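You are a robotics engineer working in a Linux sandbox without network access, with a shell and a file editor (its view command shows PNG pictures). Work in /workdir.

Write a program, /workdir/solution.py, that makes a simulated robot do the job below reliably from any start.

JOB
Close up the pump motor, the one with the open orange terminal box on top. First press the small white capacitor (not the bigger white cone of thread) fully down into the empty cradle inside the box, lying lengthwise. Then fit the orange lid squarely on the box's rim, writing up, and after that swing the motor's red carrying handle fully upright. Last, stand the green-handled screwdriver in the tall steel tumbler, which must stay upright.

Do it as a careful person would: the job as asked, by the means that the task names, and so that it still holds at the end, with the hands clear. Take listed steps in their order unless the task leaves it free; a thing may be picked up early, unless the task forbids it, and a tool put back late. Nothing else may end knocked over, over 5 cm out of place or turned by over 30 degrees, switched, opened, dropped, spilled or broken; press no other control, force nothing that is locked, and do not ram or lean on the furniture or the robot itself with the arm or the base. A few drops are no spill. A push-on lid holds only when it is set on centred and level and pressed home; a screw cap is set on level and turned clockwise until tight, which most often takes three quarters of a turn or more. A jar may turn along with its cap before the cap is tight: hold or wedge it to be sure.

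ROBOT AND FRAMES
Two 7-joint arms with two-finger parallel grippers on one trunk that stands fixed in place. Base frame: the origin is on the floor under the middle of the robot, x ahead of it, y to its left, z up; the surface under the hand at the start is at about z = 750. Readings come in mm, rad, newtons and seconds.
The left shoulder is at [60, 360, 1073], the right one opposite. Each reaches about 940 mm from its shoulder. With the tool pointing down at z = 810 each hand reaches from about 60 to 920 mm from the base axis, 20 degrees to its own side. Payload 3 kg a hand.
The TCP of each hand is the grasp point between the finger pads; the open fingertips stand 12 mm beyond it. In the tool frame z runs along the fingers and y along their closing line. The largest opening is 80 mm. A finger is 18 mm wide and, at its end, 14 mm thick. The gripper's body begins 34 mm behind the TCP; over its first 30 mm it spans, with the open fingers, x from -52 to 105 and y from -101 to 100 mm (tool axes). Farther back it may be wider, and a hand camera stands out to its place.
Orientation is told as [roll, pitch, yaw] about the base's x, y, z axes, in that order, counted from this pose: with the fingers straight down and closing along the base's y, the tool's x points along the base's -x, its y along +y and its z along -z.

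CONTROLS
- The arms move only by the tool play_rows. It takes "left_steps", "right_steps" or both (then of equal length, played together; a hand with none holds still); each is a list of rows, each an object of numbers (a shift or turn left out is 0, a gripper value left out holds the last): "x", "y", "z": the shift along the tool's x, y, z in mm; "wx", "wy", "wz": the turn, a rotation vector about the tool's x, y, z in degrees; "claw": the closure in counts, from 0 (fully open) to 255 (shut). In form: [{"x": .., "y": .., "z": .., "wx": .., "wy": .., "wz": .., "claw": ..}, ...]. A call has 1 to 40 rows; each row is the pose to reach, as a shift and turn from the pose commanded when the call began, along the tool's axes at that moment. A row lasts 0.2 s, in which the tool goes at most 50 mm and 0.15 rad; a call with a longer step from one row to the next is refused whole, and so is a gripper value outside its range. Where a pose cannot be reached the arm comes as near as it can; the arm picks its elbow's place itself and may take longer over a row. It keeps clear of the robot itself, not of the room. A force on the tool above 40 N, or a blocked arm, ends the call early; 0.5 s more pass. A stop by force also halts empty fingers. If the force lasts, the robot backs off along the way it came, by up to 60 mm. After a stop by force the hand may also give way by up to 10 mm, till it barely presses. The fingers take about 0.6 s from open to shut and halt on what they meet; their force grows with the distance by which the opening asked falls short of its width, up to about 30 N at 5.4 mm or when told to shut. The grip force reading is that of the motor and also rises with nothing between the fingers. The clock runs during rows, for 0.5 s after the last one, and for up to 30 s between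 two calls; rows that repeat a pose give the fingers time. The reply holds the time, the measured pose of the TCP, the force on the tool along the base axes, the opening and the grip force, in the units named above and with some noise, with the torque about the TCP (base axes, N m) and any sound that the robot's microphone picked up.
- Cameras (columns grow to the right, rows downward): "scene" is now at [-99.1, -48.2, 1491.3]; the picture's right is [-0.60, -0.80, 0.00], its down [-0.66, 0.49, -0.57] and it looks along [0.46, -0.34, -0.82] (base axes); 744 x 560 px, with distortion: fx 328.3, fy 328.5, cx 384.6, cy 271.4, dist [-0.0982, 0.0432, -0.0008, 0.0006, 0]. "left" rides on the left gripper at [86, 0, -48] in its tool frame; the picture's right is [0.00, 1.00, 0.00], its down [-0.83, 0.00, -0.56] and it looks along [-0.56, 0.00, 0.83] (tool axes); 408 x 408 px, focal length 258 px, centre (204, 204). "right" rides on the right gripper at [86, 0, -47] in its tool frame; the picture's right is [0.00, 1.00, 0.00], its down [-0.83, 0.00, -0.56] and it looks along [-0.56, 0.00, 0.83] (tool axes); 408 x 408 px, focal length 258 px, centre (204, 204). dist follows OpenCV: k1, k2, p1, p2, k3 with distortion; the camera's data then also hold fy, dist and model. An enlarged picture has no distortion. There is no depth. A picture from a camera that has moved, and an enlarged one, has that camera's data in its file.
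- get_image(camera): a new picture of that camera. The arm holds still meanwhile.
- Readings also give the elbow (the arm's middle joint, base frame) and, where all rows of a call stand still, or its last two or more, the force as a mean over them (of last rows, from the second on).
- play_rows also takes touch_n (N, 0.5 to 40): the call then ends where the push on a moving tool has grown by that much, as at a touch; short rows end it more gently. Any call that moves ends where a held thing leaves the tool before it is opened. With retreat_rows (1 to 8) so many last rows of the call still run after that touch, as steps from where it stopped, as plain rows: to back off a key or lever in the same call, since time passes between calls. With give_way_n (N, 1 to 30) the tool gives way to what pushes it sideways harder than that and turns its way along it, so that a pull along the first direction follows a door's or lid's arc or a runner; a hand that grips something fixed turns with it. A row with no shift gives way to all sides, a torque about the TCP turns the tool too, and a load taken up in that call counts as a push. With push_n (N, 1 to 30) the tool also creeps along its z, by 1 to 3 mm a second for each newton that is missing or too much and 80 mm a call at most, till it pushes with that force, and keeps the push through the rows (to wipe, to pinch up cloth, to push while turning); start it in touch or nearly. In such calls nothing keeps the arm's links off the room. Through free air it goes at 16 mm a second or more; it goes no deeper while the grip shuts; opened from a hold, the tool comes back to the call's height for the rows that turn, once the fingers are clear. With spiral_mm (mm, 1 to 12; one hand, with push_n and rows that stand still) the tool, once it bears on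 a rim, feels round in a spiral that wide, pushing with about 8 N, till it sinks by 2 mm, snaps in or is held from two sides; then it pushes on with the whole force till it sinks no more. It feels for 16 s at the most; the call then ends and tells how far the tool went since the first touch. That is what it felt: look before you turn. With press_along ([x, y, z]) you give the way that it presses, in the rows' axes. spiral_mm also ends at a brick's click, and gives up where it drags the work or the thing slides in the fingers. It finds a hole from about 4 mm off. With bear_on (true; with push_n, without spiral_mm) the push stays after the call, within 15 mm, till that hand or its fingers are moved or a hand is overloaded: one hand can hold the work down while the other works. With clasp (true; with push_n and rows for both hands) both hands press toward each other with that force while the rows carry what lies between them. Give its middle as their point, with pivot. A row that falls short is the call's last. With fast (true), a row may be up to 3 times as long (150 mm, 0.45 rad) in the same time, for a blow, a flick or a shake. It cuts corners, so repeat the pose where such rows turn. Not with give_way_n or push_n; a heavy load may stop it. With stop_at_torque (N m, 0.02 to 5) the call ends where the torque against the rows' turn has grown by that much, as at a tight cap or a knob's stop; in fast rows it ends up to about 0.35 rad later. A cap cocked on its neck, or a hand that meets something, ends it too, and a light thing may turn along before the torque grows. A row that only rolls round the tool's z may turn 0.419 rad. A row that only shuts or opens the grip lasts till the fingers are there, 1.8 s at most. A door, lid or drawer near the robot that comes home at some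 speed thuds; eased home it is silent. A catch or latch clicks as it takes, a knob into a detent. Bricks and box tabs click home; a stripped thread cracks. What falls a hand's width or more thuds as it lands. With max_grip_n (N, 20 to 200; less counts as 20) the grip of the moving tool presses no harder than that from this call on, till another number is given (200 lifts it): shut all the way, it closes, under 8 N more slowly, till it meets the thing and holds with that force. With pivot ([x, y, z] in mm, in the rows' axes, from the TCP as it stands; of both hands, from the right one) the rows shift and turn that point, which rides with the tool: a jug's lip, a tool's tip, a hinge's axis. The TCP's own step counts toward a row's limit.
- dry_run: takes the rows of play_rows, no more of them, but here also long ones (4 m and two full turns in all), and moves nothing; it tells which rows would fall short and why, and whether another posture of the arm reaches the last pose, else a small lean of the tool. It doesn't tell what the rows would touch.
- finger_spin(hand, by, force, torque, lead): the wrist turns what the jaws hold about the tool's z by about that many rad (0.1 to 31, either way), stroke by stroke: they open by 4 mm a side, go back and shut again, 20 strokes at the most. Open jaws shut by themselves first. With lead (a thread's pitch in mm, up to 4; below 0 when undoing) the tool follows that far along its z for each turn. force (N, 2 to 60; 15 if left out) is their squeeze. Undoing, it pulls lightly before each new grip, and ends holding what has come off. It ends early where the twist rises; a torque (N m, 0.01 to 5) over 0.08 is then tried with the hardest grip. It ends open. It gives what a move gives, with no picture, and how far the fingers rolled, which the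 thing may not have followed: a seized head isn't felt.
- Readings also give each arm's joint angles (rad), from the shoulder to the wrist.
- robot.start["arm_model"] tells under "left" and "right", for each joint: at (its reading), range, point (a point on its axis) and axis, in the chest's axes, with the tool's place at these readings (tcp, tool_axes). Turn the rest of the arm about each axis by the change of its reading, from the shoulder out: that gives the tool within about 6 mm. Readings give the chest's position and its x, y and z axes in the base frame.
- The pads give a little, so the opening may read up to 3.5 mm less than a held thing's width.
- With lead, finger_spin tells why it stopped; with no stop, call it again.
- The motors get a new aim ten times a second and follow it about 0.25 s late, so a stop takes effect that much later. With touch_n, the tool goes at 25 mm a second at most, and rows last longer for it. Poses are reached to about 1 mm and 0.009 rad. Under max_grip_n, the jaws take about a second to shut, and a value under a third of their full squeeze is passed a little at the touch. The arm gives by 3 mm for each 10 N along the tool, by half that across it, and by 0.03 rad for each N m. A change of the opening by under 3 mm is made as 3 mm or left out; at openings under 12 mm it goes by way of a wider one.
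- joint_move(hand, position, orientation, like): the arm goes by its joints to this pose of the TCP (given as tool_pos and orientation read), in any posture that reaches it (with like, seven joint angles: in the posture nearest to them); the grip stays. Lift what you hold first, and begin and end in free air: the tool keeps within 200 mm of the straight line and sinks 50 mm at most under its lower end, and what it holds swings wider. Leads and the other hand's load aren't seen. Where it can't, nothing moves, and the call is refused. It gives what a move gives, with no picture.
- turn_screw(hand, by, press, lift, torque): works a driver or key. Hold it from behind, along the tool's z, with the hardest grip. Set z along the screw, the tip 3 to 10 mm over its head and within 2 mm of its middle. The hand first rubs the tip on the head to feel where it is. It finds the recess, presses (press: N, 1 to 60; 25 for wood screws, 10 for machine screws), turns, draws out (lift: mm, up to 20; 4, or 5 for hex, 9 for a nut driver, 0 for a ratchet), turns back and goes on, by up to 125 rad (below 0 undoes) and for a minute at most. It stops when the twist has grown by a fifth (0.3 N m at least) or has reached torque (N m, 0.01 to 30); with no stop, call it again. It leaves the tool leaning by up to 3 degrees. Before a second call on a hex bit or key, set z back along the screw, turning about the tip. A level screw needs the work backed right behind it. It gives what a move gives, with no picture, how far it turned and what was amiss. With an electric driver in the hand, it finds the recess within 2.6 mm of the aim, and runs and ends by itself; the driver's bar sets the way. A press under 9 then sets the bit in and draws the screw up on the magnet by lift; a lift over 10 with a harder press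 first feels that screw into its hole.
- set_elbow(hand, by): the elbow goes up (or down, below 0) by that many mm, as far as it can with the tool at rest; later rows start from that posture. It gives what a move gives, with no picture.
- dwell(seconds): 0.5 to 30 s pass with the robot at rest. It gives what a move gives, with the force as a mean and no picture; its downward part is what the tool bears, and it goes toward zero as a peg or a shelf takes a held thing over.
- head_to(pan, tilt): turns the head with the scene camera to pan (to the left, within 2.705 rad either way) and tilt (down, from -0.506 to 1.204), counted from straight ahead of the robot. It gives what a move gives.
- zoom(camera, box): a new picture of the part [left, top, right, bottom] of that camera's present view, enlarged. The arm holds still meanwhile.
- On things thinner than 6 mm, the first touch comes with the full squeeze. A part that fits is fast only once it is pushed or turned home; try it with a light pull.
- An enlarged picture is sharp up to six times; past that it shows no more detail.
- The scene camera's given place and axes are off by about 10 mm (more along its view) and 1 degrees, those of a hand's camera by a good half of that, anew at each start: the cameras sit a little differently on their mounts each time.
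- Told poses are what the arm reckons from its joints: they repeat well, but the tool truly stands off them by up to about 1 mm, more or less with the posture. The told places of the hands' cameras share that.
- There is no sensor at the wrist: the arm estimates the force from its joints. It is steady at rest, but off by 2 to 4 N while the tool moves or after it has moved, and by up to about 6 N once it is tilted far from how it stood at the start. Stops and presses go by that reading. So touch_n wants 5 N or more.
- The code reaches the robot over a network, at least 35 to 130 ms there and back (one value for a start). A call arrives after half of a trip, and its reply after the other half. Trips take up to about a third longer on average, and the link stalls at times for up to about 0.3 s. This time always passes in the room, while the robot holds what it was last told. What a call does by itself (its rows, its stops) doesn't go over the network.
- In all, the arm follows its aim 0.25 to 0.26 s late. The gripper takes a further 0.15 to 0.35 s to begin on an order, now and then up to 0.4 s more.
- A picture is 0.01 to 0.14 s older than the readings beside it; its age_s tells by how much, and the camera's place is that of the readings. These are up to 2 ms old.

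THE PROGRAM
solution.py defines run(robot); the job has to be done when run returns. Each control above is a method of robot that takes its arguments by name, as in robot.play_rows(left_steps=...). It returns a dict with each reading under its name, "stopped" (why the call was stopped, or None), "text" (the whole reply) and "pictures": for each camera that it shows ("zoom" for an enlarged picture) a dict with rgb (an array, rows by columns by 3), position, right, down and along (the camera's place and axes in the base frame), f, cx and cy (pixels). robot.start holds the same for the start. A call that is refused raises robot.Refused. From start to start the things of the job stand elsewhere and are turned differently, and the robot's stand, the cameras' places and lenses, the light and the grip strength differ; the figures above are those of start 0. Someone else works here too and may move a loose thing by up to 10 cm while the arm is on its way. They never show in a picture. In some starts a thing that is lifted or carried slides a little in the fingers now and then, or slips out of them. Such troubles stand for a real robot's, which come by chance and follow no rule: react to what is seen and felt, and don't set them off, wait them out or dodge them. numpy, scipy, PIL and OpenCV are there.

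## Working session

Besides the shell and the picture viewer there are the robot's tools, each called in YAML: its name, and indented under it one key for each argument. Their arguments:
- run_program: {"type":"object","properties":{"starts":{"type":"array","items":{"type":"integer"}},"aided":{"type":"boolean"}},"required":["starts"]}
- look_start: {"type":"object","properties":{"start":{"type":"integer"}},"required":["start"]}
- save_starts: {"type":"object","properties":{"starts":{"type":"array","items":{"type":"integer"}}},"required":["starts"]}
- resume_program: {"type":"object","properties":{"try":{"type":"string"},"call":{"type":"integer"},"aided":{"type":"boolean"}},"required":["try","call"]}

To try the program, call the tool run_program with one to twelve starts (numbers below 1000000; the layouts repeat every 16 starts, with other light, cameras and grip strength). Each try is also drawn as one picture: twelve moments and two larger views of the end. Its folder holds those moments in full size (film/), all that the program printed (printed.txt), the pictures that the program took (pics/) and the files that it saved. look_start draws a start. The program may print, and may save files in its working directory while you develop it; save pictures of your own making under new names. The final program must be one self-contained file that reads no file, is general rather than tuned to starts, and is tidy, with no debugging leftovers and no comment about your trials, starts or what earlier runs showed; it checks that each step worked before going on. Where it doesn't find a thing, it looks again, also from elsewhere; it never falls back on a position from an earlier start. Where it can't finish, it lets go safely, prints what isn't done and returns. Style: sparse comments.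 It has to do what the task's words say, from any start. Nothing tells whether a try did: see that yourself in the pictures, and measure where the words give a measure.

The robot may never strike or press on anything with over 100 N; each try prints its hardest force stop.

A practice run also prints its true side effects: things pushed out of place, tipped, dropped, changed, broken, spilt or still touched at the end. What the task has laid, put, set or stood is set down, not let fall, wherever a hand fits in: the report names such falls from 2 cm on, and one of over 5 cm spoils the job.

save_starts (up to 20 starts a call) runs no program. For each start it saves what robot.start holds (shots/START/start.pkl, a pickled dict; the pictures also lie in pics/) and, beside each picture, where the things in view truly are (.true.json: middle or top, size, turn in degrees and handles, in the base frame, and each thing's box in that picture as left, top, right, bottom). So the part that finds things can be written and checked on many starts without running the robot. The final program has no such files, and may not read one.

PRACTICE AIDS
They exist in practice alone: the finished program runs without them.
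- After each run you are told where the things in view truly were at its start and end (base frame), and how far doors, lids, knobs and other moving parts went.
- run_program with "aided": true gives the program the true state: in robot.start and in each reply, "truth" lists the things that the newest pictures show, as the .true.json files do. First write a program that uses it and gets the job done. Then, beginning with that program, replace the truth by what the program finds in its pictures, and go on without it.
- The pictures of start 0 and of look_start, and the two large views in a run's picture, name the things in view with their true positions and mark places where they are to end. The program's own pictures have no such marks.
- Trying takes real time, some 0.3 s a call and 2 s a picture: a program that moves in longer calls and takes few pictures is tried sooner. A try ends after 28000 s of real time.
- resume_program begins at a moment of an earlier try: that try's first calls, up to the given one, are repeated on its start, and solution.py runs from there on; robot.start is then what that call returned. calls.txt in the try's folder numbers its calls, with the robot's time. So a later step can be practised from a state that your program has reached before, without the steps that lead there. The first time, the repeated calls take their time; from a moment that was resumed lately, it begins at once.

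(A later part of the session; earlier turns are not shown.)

run_program:
  starts: [272,273,274,275,276,277,278,279,280,281,282,283]

```text
start 272: the program ran to its end; ended at 339 s after 193 calls; force stops 0; side effects: none; picture: runs/045_start272/film.png
truly, at the start (base frame, mm): new capacitor middle [585.0, -54.0, 766.0], turned -105.0 degrees; capacitor cradle top [415.0, -182.0, 869.0], turned -79.0 degrees; terminal box lid middle [385.0, -5.0, 763.0], turned -94.0 degrees; terminal box rim top [429.0, -179.0, 902.0], turned -79.0 degrees; carrying handle middle [486.0, -168.0, 862.0], turned to -110.0 degrees (shut -110.0, open 0.0); green screwdriver middle [750.0, -239.0, 760.0], turned -90.0 degrees; steel tumbler middle [383.0, -504.0, 807.0], turned 90.0 degrees; small blue screwdriver middle [693.0, 5.0, 754.0], turned 79.0 degrees; shaft seal middle [556.0, 33.0, 753.0], turned -90.0 degrees; black motor cable middle [495.0, -144.0, 809.0]; ring spanner middle [623.0, 91.0, 754.0], turned 65.0 degrees; 10 mm black nut middle [708.0, -24.0, 752.0], turned 2.0 degrees; lid screw middle [539.0, -54.0, 753.0], turned -118.0 degrees; red sleeving packet middle [716.0, 87.0, 755.0]; lid screw middle [528.0, -61.0, 753.0], turned 62.0 degrees; 8 mm steel nut middle [530.0, -76.0, 752.0], turned -44.0 degrees
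truly, at the end (base frame, mm): terminal box lid middle [429.0, -180.0, 912.0], turned -79.0 degrees; terminal box rim top [429.0, -179.0, 902.0], turned -79.0 degrees; carrying handle middle [429.0, -179.0, 945.0], turned to -0.0 degrees (shut -110.0, open 0.0); green screwdriver middle [381.0, -514.0, 833.0], turned 110.0 degrees; steel tumbler middle [383.0, -504.0, 807.0], turned 90.0 degrees; 14 mm wrench socket middle [449.0, -693.0, 764.0], turned 129.0 degrees; steel gear middle [463.0, -653.0, 760.0], turned -90.0 degrees; round tin middle [475.0, -672.0, 766.0], turned -90.0 degrees; yellow screwdriver middle [488.0, -760.0, 762.0], turned 3.0 degrees; 17 mm wrench socket middle [493.0, -696.0, 766.0], turned 37.0 degrees; 12 mm wrench socket middle [509.0, -660.0, 769.0], turned -90.0 degrees; combination spanner middle [478.0, -504.0, 754.0], turned -107.0 degrees; thin wire offcut middle [475.0, -471.0, 755.0]; rewound stator middle [615.0, -655.0, 801.0], turned -90.0 degrees; long tie bolt middle [464.0, -468.0, 753.0], turned -126.0 degrees; thin wire offcut middle [484.0, -470.0, 757.0]
truly, parts that move: carrying handle turns from -110 (shut) to 0 (open) degrees: -110 at the start, -110 to 0 on the way, -0 at the end; motor fan turns from 0 (shut) to 360 (open) degrees: 0 at the start, 0 to 0 on the way, -0 at the end; pliers handle turns from 0 (shut) to 30 (open) degrees: -0 at the start, -0 to -0 on the way, -0 at the end; cooler motor shaft turns from 0 (shut) to 360 (open) degrees: -0 at the start, -0 to -0 on the way, -0 at the end

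start 273: the program ran to its end; ended at 322 s after 175 calls; force stops 1, the hardest at 40 N; side effects: none; picture: runs/045_start273/film.png
truly, at the start (base frame, mm): new capacitor middle [616.0, 421.0, 766.0], turned -144.0 degrees; capacitor cradle top [515.0, 118.0, 869.0], turned -79.0 degrees; terminal box lid middle [510.0, 307.0, 763.0], turned -33.0 degrees; terminal box rim top [529.0, 121.0, 902.0], turned -79.0 degrees; carrying handle middle [586.0, 132.0, 862.0], turned to -110.0 degrees (shut -110.0, open 0.0); green screwdriver middle [850.0, 61.0, 760.0], turned -90.0 degrees; steel tumbler middle [486.0, -243.0, 808.0], turned 105.0 degrees; motor fan middle [516.0, 190.0, 812.0], turned to 0.0 degrees (shut 0.0, open 360.0); black motor cable middle [595.0, 156.0, 809.0]; pump motor middle [533.0, 103.0, 826.0], turned -79.0 degrees; 13 mm steel nut middle [480.0, 395.0, 753.0], turned -90.0 degrees; casing bolt middle [496.0, 411.0, 753.0], turned 124.0 degrees; lid screw middle [524.0, -62.0, 753.0], turned -68.0 degrees; rusty casing bolt middle [514.0, 423.0, 753.0], turned 90.0 degrees; thick cotton string middle [499.0, -92.0, 752.0]; lid screw middle [500.0, -55.0, 753.0], turned 2.0 degrees
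truly, at the end (base frame, mm): capacitor cradle top [515.0, 118.0, 869.0], turned -79.0 degrees; terminal box lid middle [529.0, 120.0, 912.0], turned -79.0 degrees; terminal box rim top [529.0, 121.0, 902.0], turned -79.0 degrees; carrying handle middle [529.0, 121.0, 945.0], turned to -0.0 degrees (shut -110.0, open 0.0); green screwdriver middle [477.0, -243.0, 834.0], turned 27.0 degrees; steel tumbler middle [486.0, -242.0, 808.0], turned 105.0 degrees; brass impeller middle [485.0, 502.0, 757.0], turned -90.0 degrees; ceiling fan cover middle [561.0, 672.0, 771.0], turned -90.0 degrees
truly, parts that move: carrying handle turns from -110 (shut) to 0 (open) degrees: -110 at the start, -110 to 0 on the way, -0 at the end; motor fan turns from 0 (shut) to 360 (open) degrees: 0 at the start, 0 to 0 on the way, -0 at the end; pliers handle turns from 0 (shut) to 30 (open) degrees: -0 at the start, -0 to -0 on the way, -0 at the end; cooler motor shaft turns from 0 (shut) to 360 (open) degrees: -0 at the start, -0 to -0 on the way, -0 at the end

start 274: the program ran to its end; ended at 373 s after 212 calls; force stops 0; side effects: none; picture: runs/045_start274/film.png
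truly, at the start (base frame, mm): new capacitor middle [700.0, 168.0, 766.0], turned -90.0 degrees; capacitor cradle top [515.0, 18.0, 869.0], turned -79.0 degrees; terminal box lid middle [496.0, 191.0, 763.0], turned -4.0 degrees; terminal box rim top [529.0, 21.0, 902.0], turned -79.0 degrees; carrying handle middle [586.0, 32.0, 862.0], turned to -110.0 degrees (shut -110.0, open 0.0); green screwdriver middle [850.0, -39.0, 760.0], turned -90.0 degrees; steel tumbler middle [511.0, -285.0, 807.0], turned -90.0 degrees; thin wire offcut middle [584.0, -270.0, 757.0]; thin wire offcut middle [575.0, -271.0, 755.0]; long tie bolt middle [564.0, -268.0, 753.0], turned -126.0 degrees; combination spanner middle [578.0, -304.0, 754.0], turned -107.0 degrees; rusty 12 mm nut middle [606.0, -259.0, 753.0], turned -21.0 degrees; white thread cone middle [678.0, -197.0, 777.0], turned -69.0 degrees; 18 mm steel washer middle [626.0, -270.0, 751.0], turned -90.0 degrees; thick cotton string middle [499.0, -192.0, 752.0]; combination spanner middle [623.0, -316.0, 754.0], turned -98.0 degrees
truly, at the end (base frame, mm): capacitor cradle top [515.0, 19.0, 869.0], turned -79.0 degrees; terminal box lid middle [529.0, 20.0, 912.0], turned -79.0 degrees; terminal box rim top [529.0, 21.0, 902.0], turned -79.0 degrees; carrying handle middle [529.0, 21.0, 945.0], turned to -0.0 degrees (shut -110.0, open 0.0); green screwdriver middle [502.0, -280.0, 833.0], turned 0.0 degrees; steel tumbler middle [511.0, -285.0, 807.0], turned -90.0 degrees; yellow screwdriver middle [588.0, -560.0, 762.0], turned 3.0 degrees
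truly, parts that move: carrying handle turns from -110 (shut) to 0 (open) degrees: -110 at the start, -110 to 0 on the way, -0 at the end; motor fan turns from 0 (shut) to 360 (open) degrees: 0 at the start, 0 to 0 on the way, 0 at the end; pliers handle turns from 0 (shut) to 30 (open) degrees: -0 at the start, -0 to -0 on the way, -0 at the end

start 275: the program ran to its end; ended at 371 s after 208 calls; force stops 0; side effects: none; picture: runs/045_start275/film.png
truly, at the start (base frame, mm): new capacitor middle [568.0, 174.0, 766.0], turned 21.0 degrees; capacitor cradle top [465.0, -132.0, 869.0], turned -79.0 degrees; terminal box lid middle [482.0, 22.0, 763.0], turned 3.0 degrees; terminal box rim top [479.0, -129.0, 902.0], turned -79.0 degrees; carrying handle middle [536.0, -118.0, 862.0], turned to -110.0 degrees (shut -110.0, open 0.0); green screwdriver middle [800.0, -189.0, 760.0], turned -90.0 degrees; steel tumbler middle [461.0, -436.0, 807.0], turned -90.0 degrees; pump motor middle [483.0, -148.0, 826.0], turned -79.0 degrees; lid screw middle [450.0, -305.0, 753.0], turned 2.0 degrees; lid screw middle [474.0, -312.0, 753.0], turned -68.0 degrees; thick cotton string middle [449.0, -342.0, 752.0]; white thread middle [416.0, -353.0, 751.0]; pliers handle middle [552.0, -271.0, 756.0], turned to -0.0 degrees (shut 0.0, open 30.0); long tie bolt middle [514.0, -418.0, 753.0], turned -126.0 degrees; thin wire offcut middle [525.0, -421.0, 755.0]; red pliers middle [572.0, -287.0, 756.0], turned -151.0 degrees
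truly, at the end (base frame, mm): capacitor cradle top [465.0, -132.0, 869.0], turned -79.0 degrees; terminal box lid middle [479.0, -130.0, 912.0], turned 101.0 degrees; terminal box rim top [479.0, -129.0, 902.0], turned -79.0 degrees; carrying handle middle [479.0, -129.0, 945.0], turned to -0.0 degrees (shut -110.0, open 0.0); green screwdriver middle [459.0, -445.0, 832.0], turned 105.0 degrees; steel tumbler middle [461.0, -435.0, 807.0], turned -90.0 degrees; 14 mm wrench socket middle [499.0, -643.0, 764.0], turned 129.0 degrees; yellow screwdriver middle [538.0, -710.0, 762.0], turned 3.0 degrees; steel gear middle [513.0, -603.0, 760.0], turned -90.0 degrees; round tin middle [525.0, -622.0, 766.0], turned -90.0 degrees; 17 mm wrench socket middle [543.0, -646.0, 766.0], turned 37.0 degrees; 12 mm wrench socket middle [559.0, -610.0, 769.0], turned -90.0 degrees
truly, parts that move: carrying handle turns from -110 (shut) to 0 (open) degrees: -110 at the start, -110 to 0 on the way, -0 at the end; pliers handle turns from 0 (shut) to 30 (open) degrees: -0 at the start, -0 to -0 on the way, -0 at the end; motor fan turns from 0 (shut) to 360 (open) degrees: 0 at the start, 0 to 0 on the way, -0 at the end; cooler motor shaft turns from 0 (shut) to 360 (open) degrees: -0 at the start, -0 to -0 on the way, -0 at the end
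fit_lid: it slipped out of the fingers

start 276: the program ran to its end; ended at 313 s after 175 calls; force stops 0; side effects: none; picture: runs/045_start276/film.png
truly, at the start (base frame, mm): new capacitor middle [600.0, -32.0, 766.0], turned -90.0 degrees; capacitor cradle top [415.0, -182.0, 869.0], turned -79.0 degrees; terminal box lid middle [428.0, 7.0, 763.0], turned -91.0 degrees; terminal box rim top [429.0, -179.0, 902.0], turned -79.0 degrees; carrying handle middle [486.0, -168.0, 862.0], turned to -110.0 degrees (shut -110.0, open 0.0); green screwdriver middle [750.0, -239.0, 760.0], turned -90.0 degrees; steel tumbler middle [411.0, -485.0, 807.0], turned -90.0 degrees; white thread cone middle [578.0, -397.0, 777.0], turned -69.0 degrees; motor fan middle [416.0, -110.0, 812.0], turned to 0.0 degrees (shut 0.0, open 360.0); black motor cable middle [495.0, -144.0, 809.0]; thin wire offcut middle [484.0, -470.0, 757.0]; teal wire middle [550.0, -387.0, 761.0]; long tie bolt middle [464.0, -468.0, 753.0], turned -126.0 degrees; rusty 12 mm nut middle [506.0, -459.0, 753.0], turned -21.0 degrees; lid screw middle [424.0, -362.0, 753.0], turned -68.0 degrees; shaft seal middle [556.0, 33.0, 753.0], turned -90.0 degrees
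truly, at the end (base frame, mm): terminal box lid middle [429.0, -180.0, 912.0], turned -79.0 degrees; terminal box rim top [429.0, -179.0, 902.0], turned -79.0 degrees; carrying handle middle [429.0, -179.0, 945.0], turned to -0.0 degrees (shut -110.0, open 0.0); green screwdriver middle [410.0, -495.0, 832.0], turned 106.0 degrees; steel tumbler middle [411.0, -485.0, 807.0], turned -90.0 degrees; 14 mm wrench socket middle [449.0, -693.0, 764.0], turned 129.0 degrees; steel gear middle [463.0, -653.0, 760.0], turned -90.0 degrees; round tin middle [475.0, -672.0, 766.0], turned -90.0 degrees; yellow screwdriver middle [488.0, -760.0, 762.0], turned 3.0 degrees; 17 mm wrench socket middle [493.0, -696.0, 766.0], turned 37.0 degrees; 12 mm wrench socket middle [509.0, -660.0, 769.0], turned -90.0 degrees; combination spanner middle [478.0, -504.0, 754.0], turned -107.0 degrees; thin wire offcut middle [475.0, -471.0, 755.0]; rewound stator middle [615.0, -655.0, 801.0], turned -90.0 degrees; long tie bolt middle [464.0, -468.0, 753.0], turned -126.0 degrees; thin wire offcut middle [484.0, -470.0, 757.0]
truly, parts that move: carrying handle turns from -110 (shut) to 0 (open) degrees: -110 at the start, -110 to 0 on the way, -0 at the end; motor fan turns from 0 (shut) to 360 (open) degrees: 0 at the start, 0 to 0 on the way, -0 at the end; pliers handle turns from 0 (shut) to 30 (open) degrees: -0 at the start, -0 to -0 on the way, -0 at the end; cooler motor shaft turns from 0 (shut) to 360 (open) degrees: -0 at the start, -0 to -0 on the way, -0 at the end

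start 277: the program ran to its end; ended at 337 s after 179 calls; force stops 0; side effects: none; picture: runs/045_start277/film.png
truly, at the start (base frame, mm): new capacitor middle [700.0, 268.0, 766.0], turned -90.0 degrees; capacitor cradle top [515.0, 118.0, 869.0], turned -79.0 degrees; terminal box lid middle [510.0, 295.0, 763.0], turned 141.0 degrees; terminal box rim top [529.0, 121.0, 902.0], turned -79.0 degrees; carrying handle middle [586.0, 132.0, 862.0], turned to -110.0 degrees (shut -110.0, open 0.0); green screwdriver middle [850.0, 61.0, 760.0], turned -90.0 degrees; steel tumbler middle [511.0, -186.0, 807.0], turned -90.0 degrees; white thread cone middle [678.0, -97.0, 777.0], turned -69.0 degrees; thin wire offcut middle [584.0, -170.0, 757.0]; teal wire middle [650.0, -88.0, 761.0]; thin wire offcut middle [575.0, -171.0, 755.0]; rusty 12 mm nut middle [606.0, -159.0, 753.0], turned -21.0 degrees; long tie bolt middle [564.0, -168.0, 753.0], turned -126.0 degrees; 18 mm steel washer middle [626.0, -170.0, 751.0], turned -90.0 degrees; teal wire middle [647.0, -54.0, 760.0]; combination spanner middle [578.0, -204.0, 754.0], turned -107.0 degrees
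truly, at the end (base frame, mm): capacitor cradle top [515.0, 118.0, 869.0], turned -79.0 degrees; terminal box lid middle [529.0, 120.0, 912.0], turned 101.0 degrees; terminal box rim top [529.0, 121.0, 902.0], turned -79.0 degrees; carrying handle middle [529.0, 121.0, 945.0], turned to -0.0 degrees (shut -110.0, open 0.0); green screwdriver middle [504.0, -178.0, 832.0], turned -81.0 degrees; steel tumbler middle [511.0, -186.0, 807.0], turned -90.0 degrees; brass impeller middle [485.0, 502.0, 757.0], turned -90.0 degrees; ceiling fan cover middle [561.0, 672.0, 771.0], turned -90.0 degrees
truly, parts that move: carrying handle turns from -110 (shut) to 0 (open) degrees: -110 at the start, -110 to 0 on the way, -0 at the end; motor fan turns from 0 (shut) to 360 (open) degrees: 0 at the start, 0 to 0 on the way, 0 at the end; pliers handle turns from 0 (shut) to 30 (open) degrees: -0 at the start, -0 to -0 on the way, -0 at the end; cooler motor shaft turns from 0 (shut) to 360 (open) degrees: -0 at the start, -0 to -0 on the way, -0 at the end

start 278: the program ran to its end; ended at 325 s after 177 calls; force stops 0; side effects: none; picture: runs/045_start278/film.png
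truly, at the start (base frame, mm): new capacitor middle [700.0, 268.0, 766.0], turned -90.0 degrees; capacitor cradle top [515.0, 118.0, 869.0], turned -79.0 degrees; terminal box lid middle [537.0, 296.0, 763.0], turned 49.0 degrees; terminal box rim top [529.0, 121.0, 902.0], turned -79.0 degrees; carrying handle middle [586.0, 132.0, 862.0], turned to -110.0 degrees (shut -110.0, open 0.0); green screwdriver middle [850.0, 61.0, 760.0], turned -90.0 degrees; steel tumbler middle [511.0, -185.0, 807.0], turned -90.0 degrees; white thread cone middle [678.0, -97.0, 777.0], turned -69.0 degrees; teal wire middle [650.0, -87.0, 761.0]; teal wire middle [647.0, -54.0, 760.0]; motor fan middle [516.0, 190.0, 812.0], turned to 0.0 degrees (shut 0.0, open 360.0); red motor lead middle [704.0, 15.0, 776.0]; red pliers middle [622.0, -37.0, 756.0], turned -151.0 degrees; rusty 12 mm nut middle [606.0, -159.0, 753.0], turned -21.0 degrees; thin wire offcut middle [584.0, -170.0, 757.0]; 18 mm steel washer middle [626.0, -170.0, 751.0], turned -90.0 degrees
truly, at the end (base frame, mm): capacitor cradle top [515.0, 118.0, 869.0], turned -79.0 degrees; terminal box lid middle [529.0, 120.0, 912.0], turned 101.0 degrees; terminal box rim top [529.0, 121.0, 902.0], turned -79.0 degrees; carrying handle middle [529.0, 121.0, 945.0], turned to -0.0 degrees (shut -110.0, open 0.0); green screwdriver middle [512.0, -174.0, 835.0], turned -104.0 degrees; steel tumbler middle [511.0, -186.0, 807.0], turned -90.0 degrees; brass impeller middle [485.0, 502.0, 757.0], turned -90.0 degrees; ceiling fan cover middle [561.0, 672.0, 771.0], turned -90.0 degrees
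truly, parts that move: carrying handle turns from -110 (shut) to 0 (open) degrees: -110 at the start, -110 to 0 on the way, -0 at the end; motor fan turns from 0 (shut) to 360 (open) degrees: 0 at the start, 0 to 0 on the way, -0 at the end; pliers handle turns from 0 (shut) to 30 (open) degrees: -0 at the start, -0 to -0 on the way, -0 at the end

start 279: the program ran to its end; ended at 337 s after 179 calls; force stops 0; side effects: white thread on the floor; white thread was pushed out of place; picture: runs/045_start279/film.png
truly, at the start (base frame, mm): new capacitor middle [608.0, -53.0, 766.0], turned 87.0 degrees; capacitor cradle top [465.0, -182.0, 869.0], turned -79.0 degrees; terminal box lid middle [484.0, 4.0, 763.0], turned -173.0 degrees; terminal box rim top [479.0, -179.0, 902.0], turned -79.0 degrees; carrying handle middle [536.0, -168.0, 862.0], turned to -110.0 degrees (shut -110.0, open 0.0); green screwdriver middle [800.0, -239.0, 760.0], turned -90.0 degrees; steel tumbler middle [439.0, -560.0, 808.0], turned -169.0 degrees; pump motor middle [483.0, -198.0, 826.0], turned -79.0 degrees; thick cotton string middle [449.0, -392.0, 752.0]; white thread middle [416.0, -403.0, 751.0]; motor fan middle [466.0, -110.0, 812.0], turned to 0.0 degrees (shut 0.0, open 360.0); pliers handle middle [552.0, -321.0, 756.0], turned to -0.0 degrees (shut 0.0, open 30.0); long tie bolt middle [514.0, -468.0, 753.0], turned -126.0 degrees; red pliers middle [572.0, -337.0, 756.0], turned -151.0 degrees; thin wire offcut middle [525.0, -471.0, 755.0]; thin wire offcut middle [534.0, -470.0, 757.0]
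truly, at the end (base frame, mm): capacitor cradle top [465.0, -182.0, 869.0], turned -79.0 degrees; terminal box lid middle [479.0, -180.0, 912.0], turned -79.0 degrees; terminal box rim top [479.0, -179.0, 902.0], turned -79.0 degrees; carrying handle middle [479.0, -179.0, 945.0], turned to -0.0 degrees (shut -110.0, open 0.0); green screwdriver middle [435.0, -567.0, 832.0], turned 85.0 degrees; steel tumbler middle [436.0, -558.0, 807.0], turned -168.0 degrees; 14 mm wrench socket middle [499.0, -693.0, 764.0], turned 129.0 degrees; steel gear middle [513.0, -653.0, 760.0], turned -90.0 degrees; yellow screwdriver middle [538.0, -760.0, 762.0], turned 3.0 degrees; round tin middle [525.0, -672.0, 766.0], turned -90.0 degrees; 17 mm wrench socket middle [543.0, -696.0, 766.0], turned 37.0 degrees; 12 mm wrench socket middle [559.0, -660.0, 769.0], turned -90.0 degrees
truly, parts that move: carrying handle turns from -110 (shut) to 0 (open) degrees: -110 at the start, -110 to 0 on the way, -0 at the end; motor fan turns from 0 (shut) to 360 (open) degrees: 0 at the start, 0 to 0 on the way, -0 at the end; pliers handle turns from 0 (shut) to 30 (open) degrees: -0 at the start, -0 to -0 on the way, -0 at the end; cooler motor shaft turns from 0 (shut) to 360 (open) degrees: -0 at the start, -0 to -0 on the way, -0 at the end

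start 280: the program ran to its end; ended at 400 s after 226 calls; force stops 0; side effects: none; picture: runs/045_start280/film.png
truly, at the start (base frame, mm): new capacitor middle [700.0, 68.0, 766.0], turned -90.0 degrees; capacitor cradle top [515.0, -82.0, 869.0], turned -79.0 degrees; terminal box lid middle [502.0, 69.0, 763.0], turned -176.0 degrees; terminal box rim top [529.0, -79.0, 902.0], turned -79.0 degrees; carrying handle middle [586.0, -68.0, 862.0], turned to -110.0 degrees (shut -110.0, open 0.0); green screwdriver middle [850.0, -139.0, 760.0], turned -90.0 degrees; steel tumbler middle [486.0, -416.0, 807.0], turned -84.0 degrees; motor fan middle [516.0, -10.0, 812.0], turned to 0.0 degrees (shut 0.0, open 360.0); thin wire offcut middle [575.0, -371.0, 755.0]; thick cotton string middle [499.0, -292.0, 752.0]; thin wire offcut middle [584.0, -370.0, 757.0]; long tie bolt middle [564.0, -368.0, 753.0], turned -126.0 degrees; white thread middle [466.0, -303.0, 751.0]; lid screw middle [524.0, -262.0, 753.0], turned -68.0 degrees; lid screw middle [500.0, -255.0, 753.0], turned 2.0 degrees; combination spanner middle [578.0, -404.0, 754.0], turned -107.0 degrees
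truly, at the end (base frame, mm): capacitor cradle top [515.0, -82.0, 869.0], turned -79.0 degrees; terminal box lid middle [528.0, -80.0, 912.0], turned 101.0 degrees; terminal box rim top [529.0, -79.0, 902.0], turned -79.0 degrees; carrying handle middle [529.0, -79.0, 945.0], turned to -0.0 degrees (shut -110.0, open 0.0); green screwdriver middle [493.0, -423.0, 833.0], turned 134.0 degrees; steel tumbler middle [486.0, -416.0, 807.0], turned -84.0 degrees; yellow screwdriver middle [588.0, -660.0, 762.0], turned 3.0 degrees; 14 mm wrench socket middle [549.0, -593.0, 764.0], turned 129.0 degrees
truly, parts that move: carrying handle turns from -110 (shut) to 0 (open) degrees: -110 at the start, -110 to 0 on the way, -0 at the end; motor fan turns from 0 (shut) to 360 (open) degrees: 0 at the start, 0 to 0 on the way, -0 at the end; pliers handle turns from 0 (shut) to 30 (open) degrees: -0 at the start, -0 to -0 on the way, -0 at the end; cooler motor shaft turns from 0 (shut) to 360 (open) degrees: 0 at the start, 0 to 0 on the way, 0 at the end
ready_driver: something is in the way of the hand
ready_driver: something is in the way of the hand

start 281: the program ran to its end; ended at 326 s after 179 calls; force stops 0; side effects: none; picture: runs/045_start281/film.png
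truly, at the start (base frame, mm): new capacitor middle [700.0, 268.0, 766.0], turned -90.0 degrees; capacitor cradle top [515.0, 118.0, 869.0], turned -79.0 degrees; terminal box lid middle [512.0, 309.0, 763.0], turned -83.0 degrees; terminal box rim top [529.0, 121.0, 902.0], turned -79.0 degrees; carrying handle middle [586.0, 132.0, 862.0], turned to -110.0 degrees (shut -110.0, open 0.0); green screwdriver middle [850.0, 61.0, 760.0], turned -90.0 degrees; steel tumbler middle [511.0, -185.0, 807.0], turned -90.0 degrees; motor fan middle [516.0, 190.0, 812.0], turned to 0.0 degrees (shut 0.0, open 360.0); pump motor middle [533.0, 103.0, 826.0], turned -79.0 degrees; 13 mm steel nut middle [480.0, 395.0, 753.0], turned -90.0 degrees; casing bolt middle [496.0, 411.0, 753.0], turned 124.0 degrees; long tie bolt middle [564.0, -168.0, 753.0], turned -126.0 degrees; combination spanner middle [578.0, -204.0, 754.0], turned -107.0 degrees; rusty casing bolt middle [514.0, 423.0, 753.0], turned 90.0 degrees; thick cotton string middle [499.0, -92.0, 752.0]; rusty 12 mm nut middle [606.0, -159.0, 753.0], turned -21.0 degrees
truly, at the end (base frame, mm): capacitor cradle top [515.0, 118.0, 869.0], turned -79.0 degrees; terminal box lid middle [529.0, 120.0, 912.0], turned -79.0 degrees; terminal box rim top [529.0, 121.0, 902.0], turned -79.0 degrees; carrying handle middle [529.0, 121.0, 945.0], turned to -0.0 degrees (shut -110.0, open 0.0); green screwdriver middle [512.0, -176.0, 833.0], turned -111.0 degrees; steel tumbler middle [511.0, -185.0, 807.0], turned -90.0 degrees; brass impeller middle [485.0, 502.0, 757.0], turned -90.0 degrees; ceiling fan cover middle [561.0, 672.0, 771.0], turned -90.0 degrees
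truly, parts that move: carrying handle turns from -110 (shut) to 0 (open) degrees: -110 at the start, -110 to 0 on the way, -0 at the end; motor fan turns from 0 (shut) to 360 (open) degrees: 0 at the start, 0 to 0 on the way, 0 at the end; pliers handle turns from 0 (shut) to 30 (open) degrees: -0 at the start, -0 to -0 on the way, -0 at the end

start 282: the program ran to its end; ended at 331 s after 192 calls; force stops 0; side effects: none; picture: runs/045_start282/film.png
truly, at the start (base frame, mm): new capacitor middle [650.0, 18.0, 766.0], turned -90.0 degrees; capacitor cradle top [465.0, -132.0, 869.0], turned -79.0 degrees; terminal box lid middle [485.0, 49.0, 763.0], turned -92.0 degrees; terminal box rim top [479.0, -129.0, 902.0], turned -79.0 degrees; carrying handle middle [536.0, -118.0, 862.0], turned to -110.0 degrees (shut -110.0, open 0.0); green screwdriver middle [800.0, -189.0, 760.0], turned -90.0 degrees; steel tumbler middle [461.0, -435.0, 807.0], turned -90.0 degrees; pump motor middle [483.0, -147.0, 826.0], turned -79.0 degrees; lid screw middle [474.0, -312.0, 753.0], turned -68.0 degrees; lid screw middle [450.0, -305.0, 753.0], turned 2.0 degrees; pliers handle middle [552.0, -271.0, 756.0], turned to -0.0 degrees (shut 0.0, open 30.0); white thread cone middle [628.0, -347.0, 777.0], turned -69.0 degrees; thick cotton string middle [449.0, -342.0, 752.0]; red pliers middle [572.0, -287.0, 756.0], turned -151.0 degrees; teal wire middle [597.0, -304.0, 760.0]; teal wire middle [600.0, -337.0, 761.0]
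truly, at the end (base frame, mm): capacitor cradle top [465.0, -132.0, 869.0], turned -79.0 degrees; terminal box lid middle [479.0, -130.0, 912.0], turned -79.0 degrees; terminal box rim top [479.0, -129.0, 902.0], turned -79.0 degrees; carrying handle middle [479.0, -129.0, 945.0], turned to -0.0 degrees (shut -110.0, open 0.0); green screwdriver middle [459.0, -446.0, 832.0], turned 109.0 degrees; steel tumbler middle [461.0, -435.0, 807.0], turned -90.0 degrees; 14 mm wrench socket middle [499.0, -643.0, 764.0], turned 129.0 degrees; yellow screwdriver middle [538.0, -710.0, 762.0], turned 3.0 degrees; steel gear middle [513.0, -603.0, 760.0], turned -90.0 degrees; round tin middle [525.0, -622.0, 766.0], turned -90.0 degrees; 17 mm wrench socket middle [543.0, -646.0, 766.0], turned 37.0 degrees; 12 mm wrench socket middle [559.0, -610.0, 769.0], turned -90.0 degrees
truly, parts that move: carrying handle turns from -110 (shut) to 0 (open) degrees: -110 at the start, -110 to 0 on the way, -0 at the end; pliers handle turns from 0 (shut) to 30 (open) degrees: -0 at the start, -0 to -0 on the way, -0 at the end; motor fan turns from 0 (shut) to 360 (open) degrees: 0 at the start, 0 to 0 on the way, -0 at the end; cooler motor shaft turns from 0 (shut) to 360 (open) degrees: -0 at the start, -0 to -0 on the way, -0 at the end

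start 283: the program ran to its end; ended at 449 s after 237 calls; force stops 0; side effects: none; picture: runs/045_start283/film.png
truly, at the start (base frame, mm): new capacitor middle [750.0, 18.0, 766.0], turned -90.0 degrees; capacitor cradle top [565.0, -132.0, 869.0], turned -79.0 degrees; terminal box lid middle [545.0, 28.0, 763.0], turned 14.0 degrees; terminal box rim top [579.0, -129.0, 902.0], turned -79.0 degrees; carrying handle middle [636.0, -118.0, 862.0], turned to -110.0 degrees (shut -110.0, open 0.0); green screwdriver middle [900.0, -189.0, 760.0], turned -90.0 degrees; steel tumbler middle [535.0, -405.0, 807.0], turned 9.0 degrees; lid screw middle [574.0, -312.0, 753.0], turned -68.0 degrees; white thread cone middle [728.0, -347.0, 777.0], turned -69.0 degrees; thin wire offcut middle [634.0, -420.0, 757.0]; thin wire offcut middle [625.0, -421.0, 755.0]; thick cotton string middle [549.0, -342.0, 752.0]; long tie bolt middle [614.0, -418.0, 753.0], turned -126.0 degrees; lid screw middle [550.0, -305.0, 753.0], turned 2.0 degrees; teal wire middle [700.0, -338.0, 761.0]; rusty 12 mm nut middle [656.0, -409.0, 753.0], turned -21.0 degrees
truly, at the end (base frame, mm): capacitor cradle top [565.0, -132.0, 869.0], turned -79.0 degrees; terminal box lid middle [579.0, -130.0, 912.0], turned 101.0 degrees; terminal box rim top [579.0, -129.0, 902.0], turned -79.0 degrees; carrying handle middle [579.0, -129.0, 945.0], turned to -0.0 degrees (shut -110.0, open 0.0); green screwdriver middle [537.0, -414.0, 833.0], turned 117.0 degrees; steel tumbler middle [535.0, -405.0, 807.0], turned 10.0 degrees
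truly, parts that move: carrying handle turns from -110 (shut) to 0 (open) degrees: -110 at the start, -110 to 0 on the way, -0 at the end; motor fan turns from 0 (shut) to 360 (open) degrees: 0 at the start, 0 to 0 on the way, 0 at the end; pliers handle turns from 0 (shut) to 30 (open) degrees: -0 at the start, -0 to -0 on the way, -0 at the end; cooler motor shaft turns from 0 (shut) to 360 (open) degrees: -0 at the start, -0 to -0 on the way, -0 at the end
```

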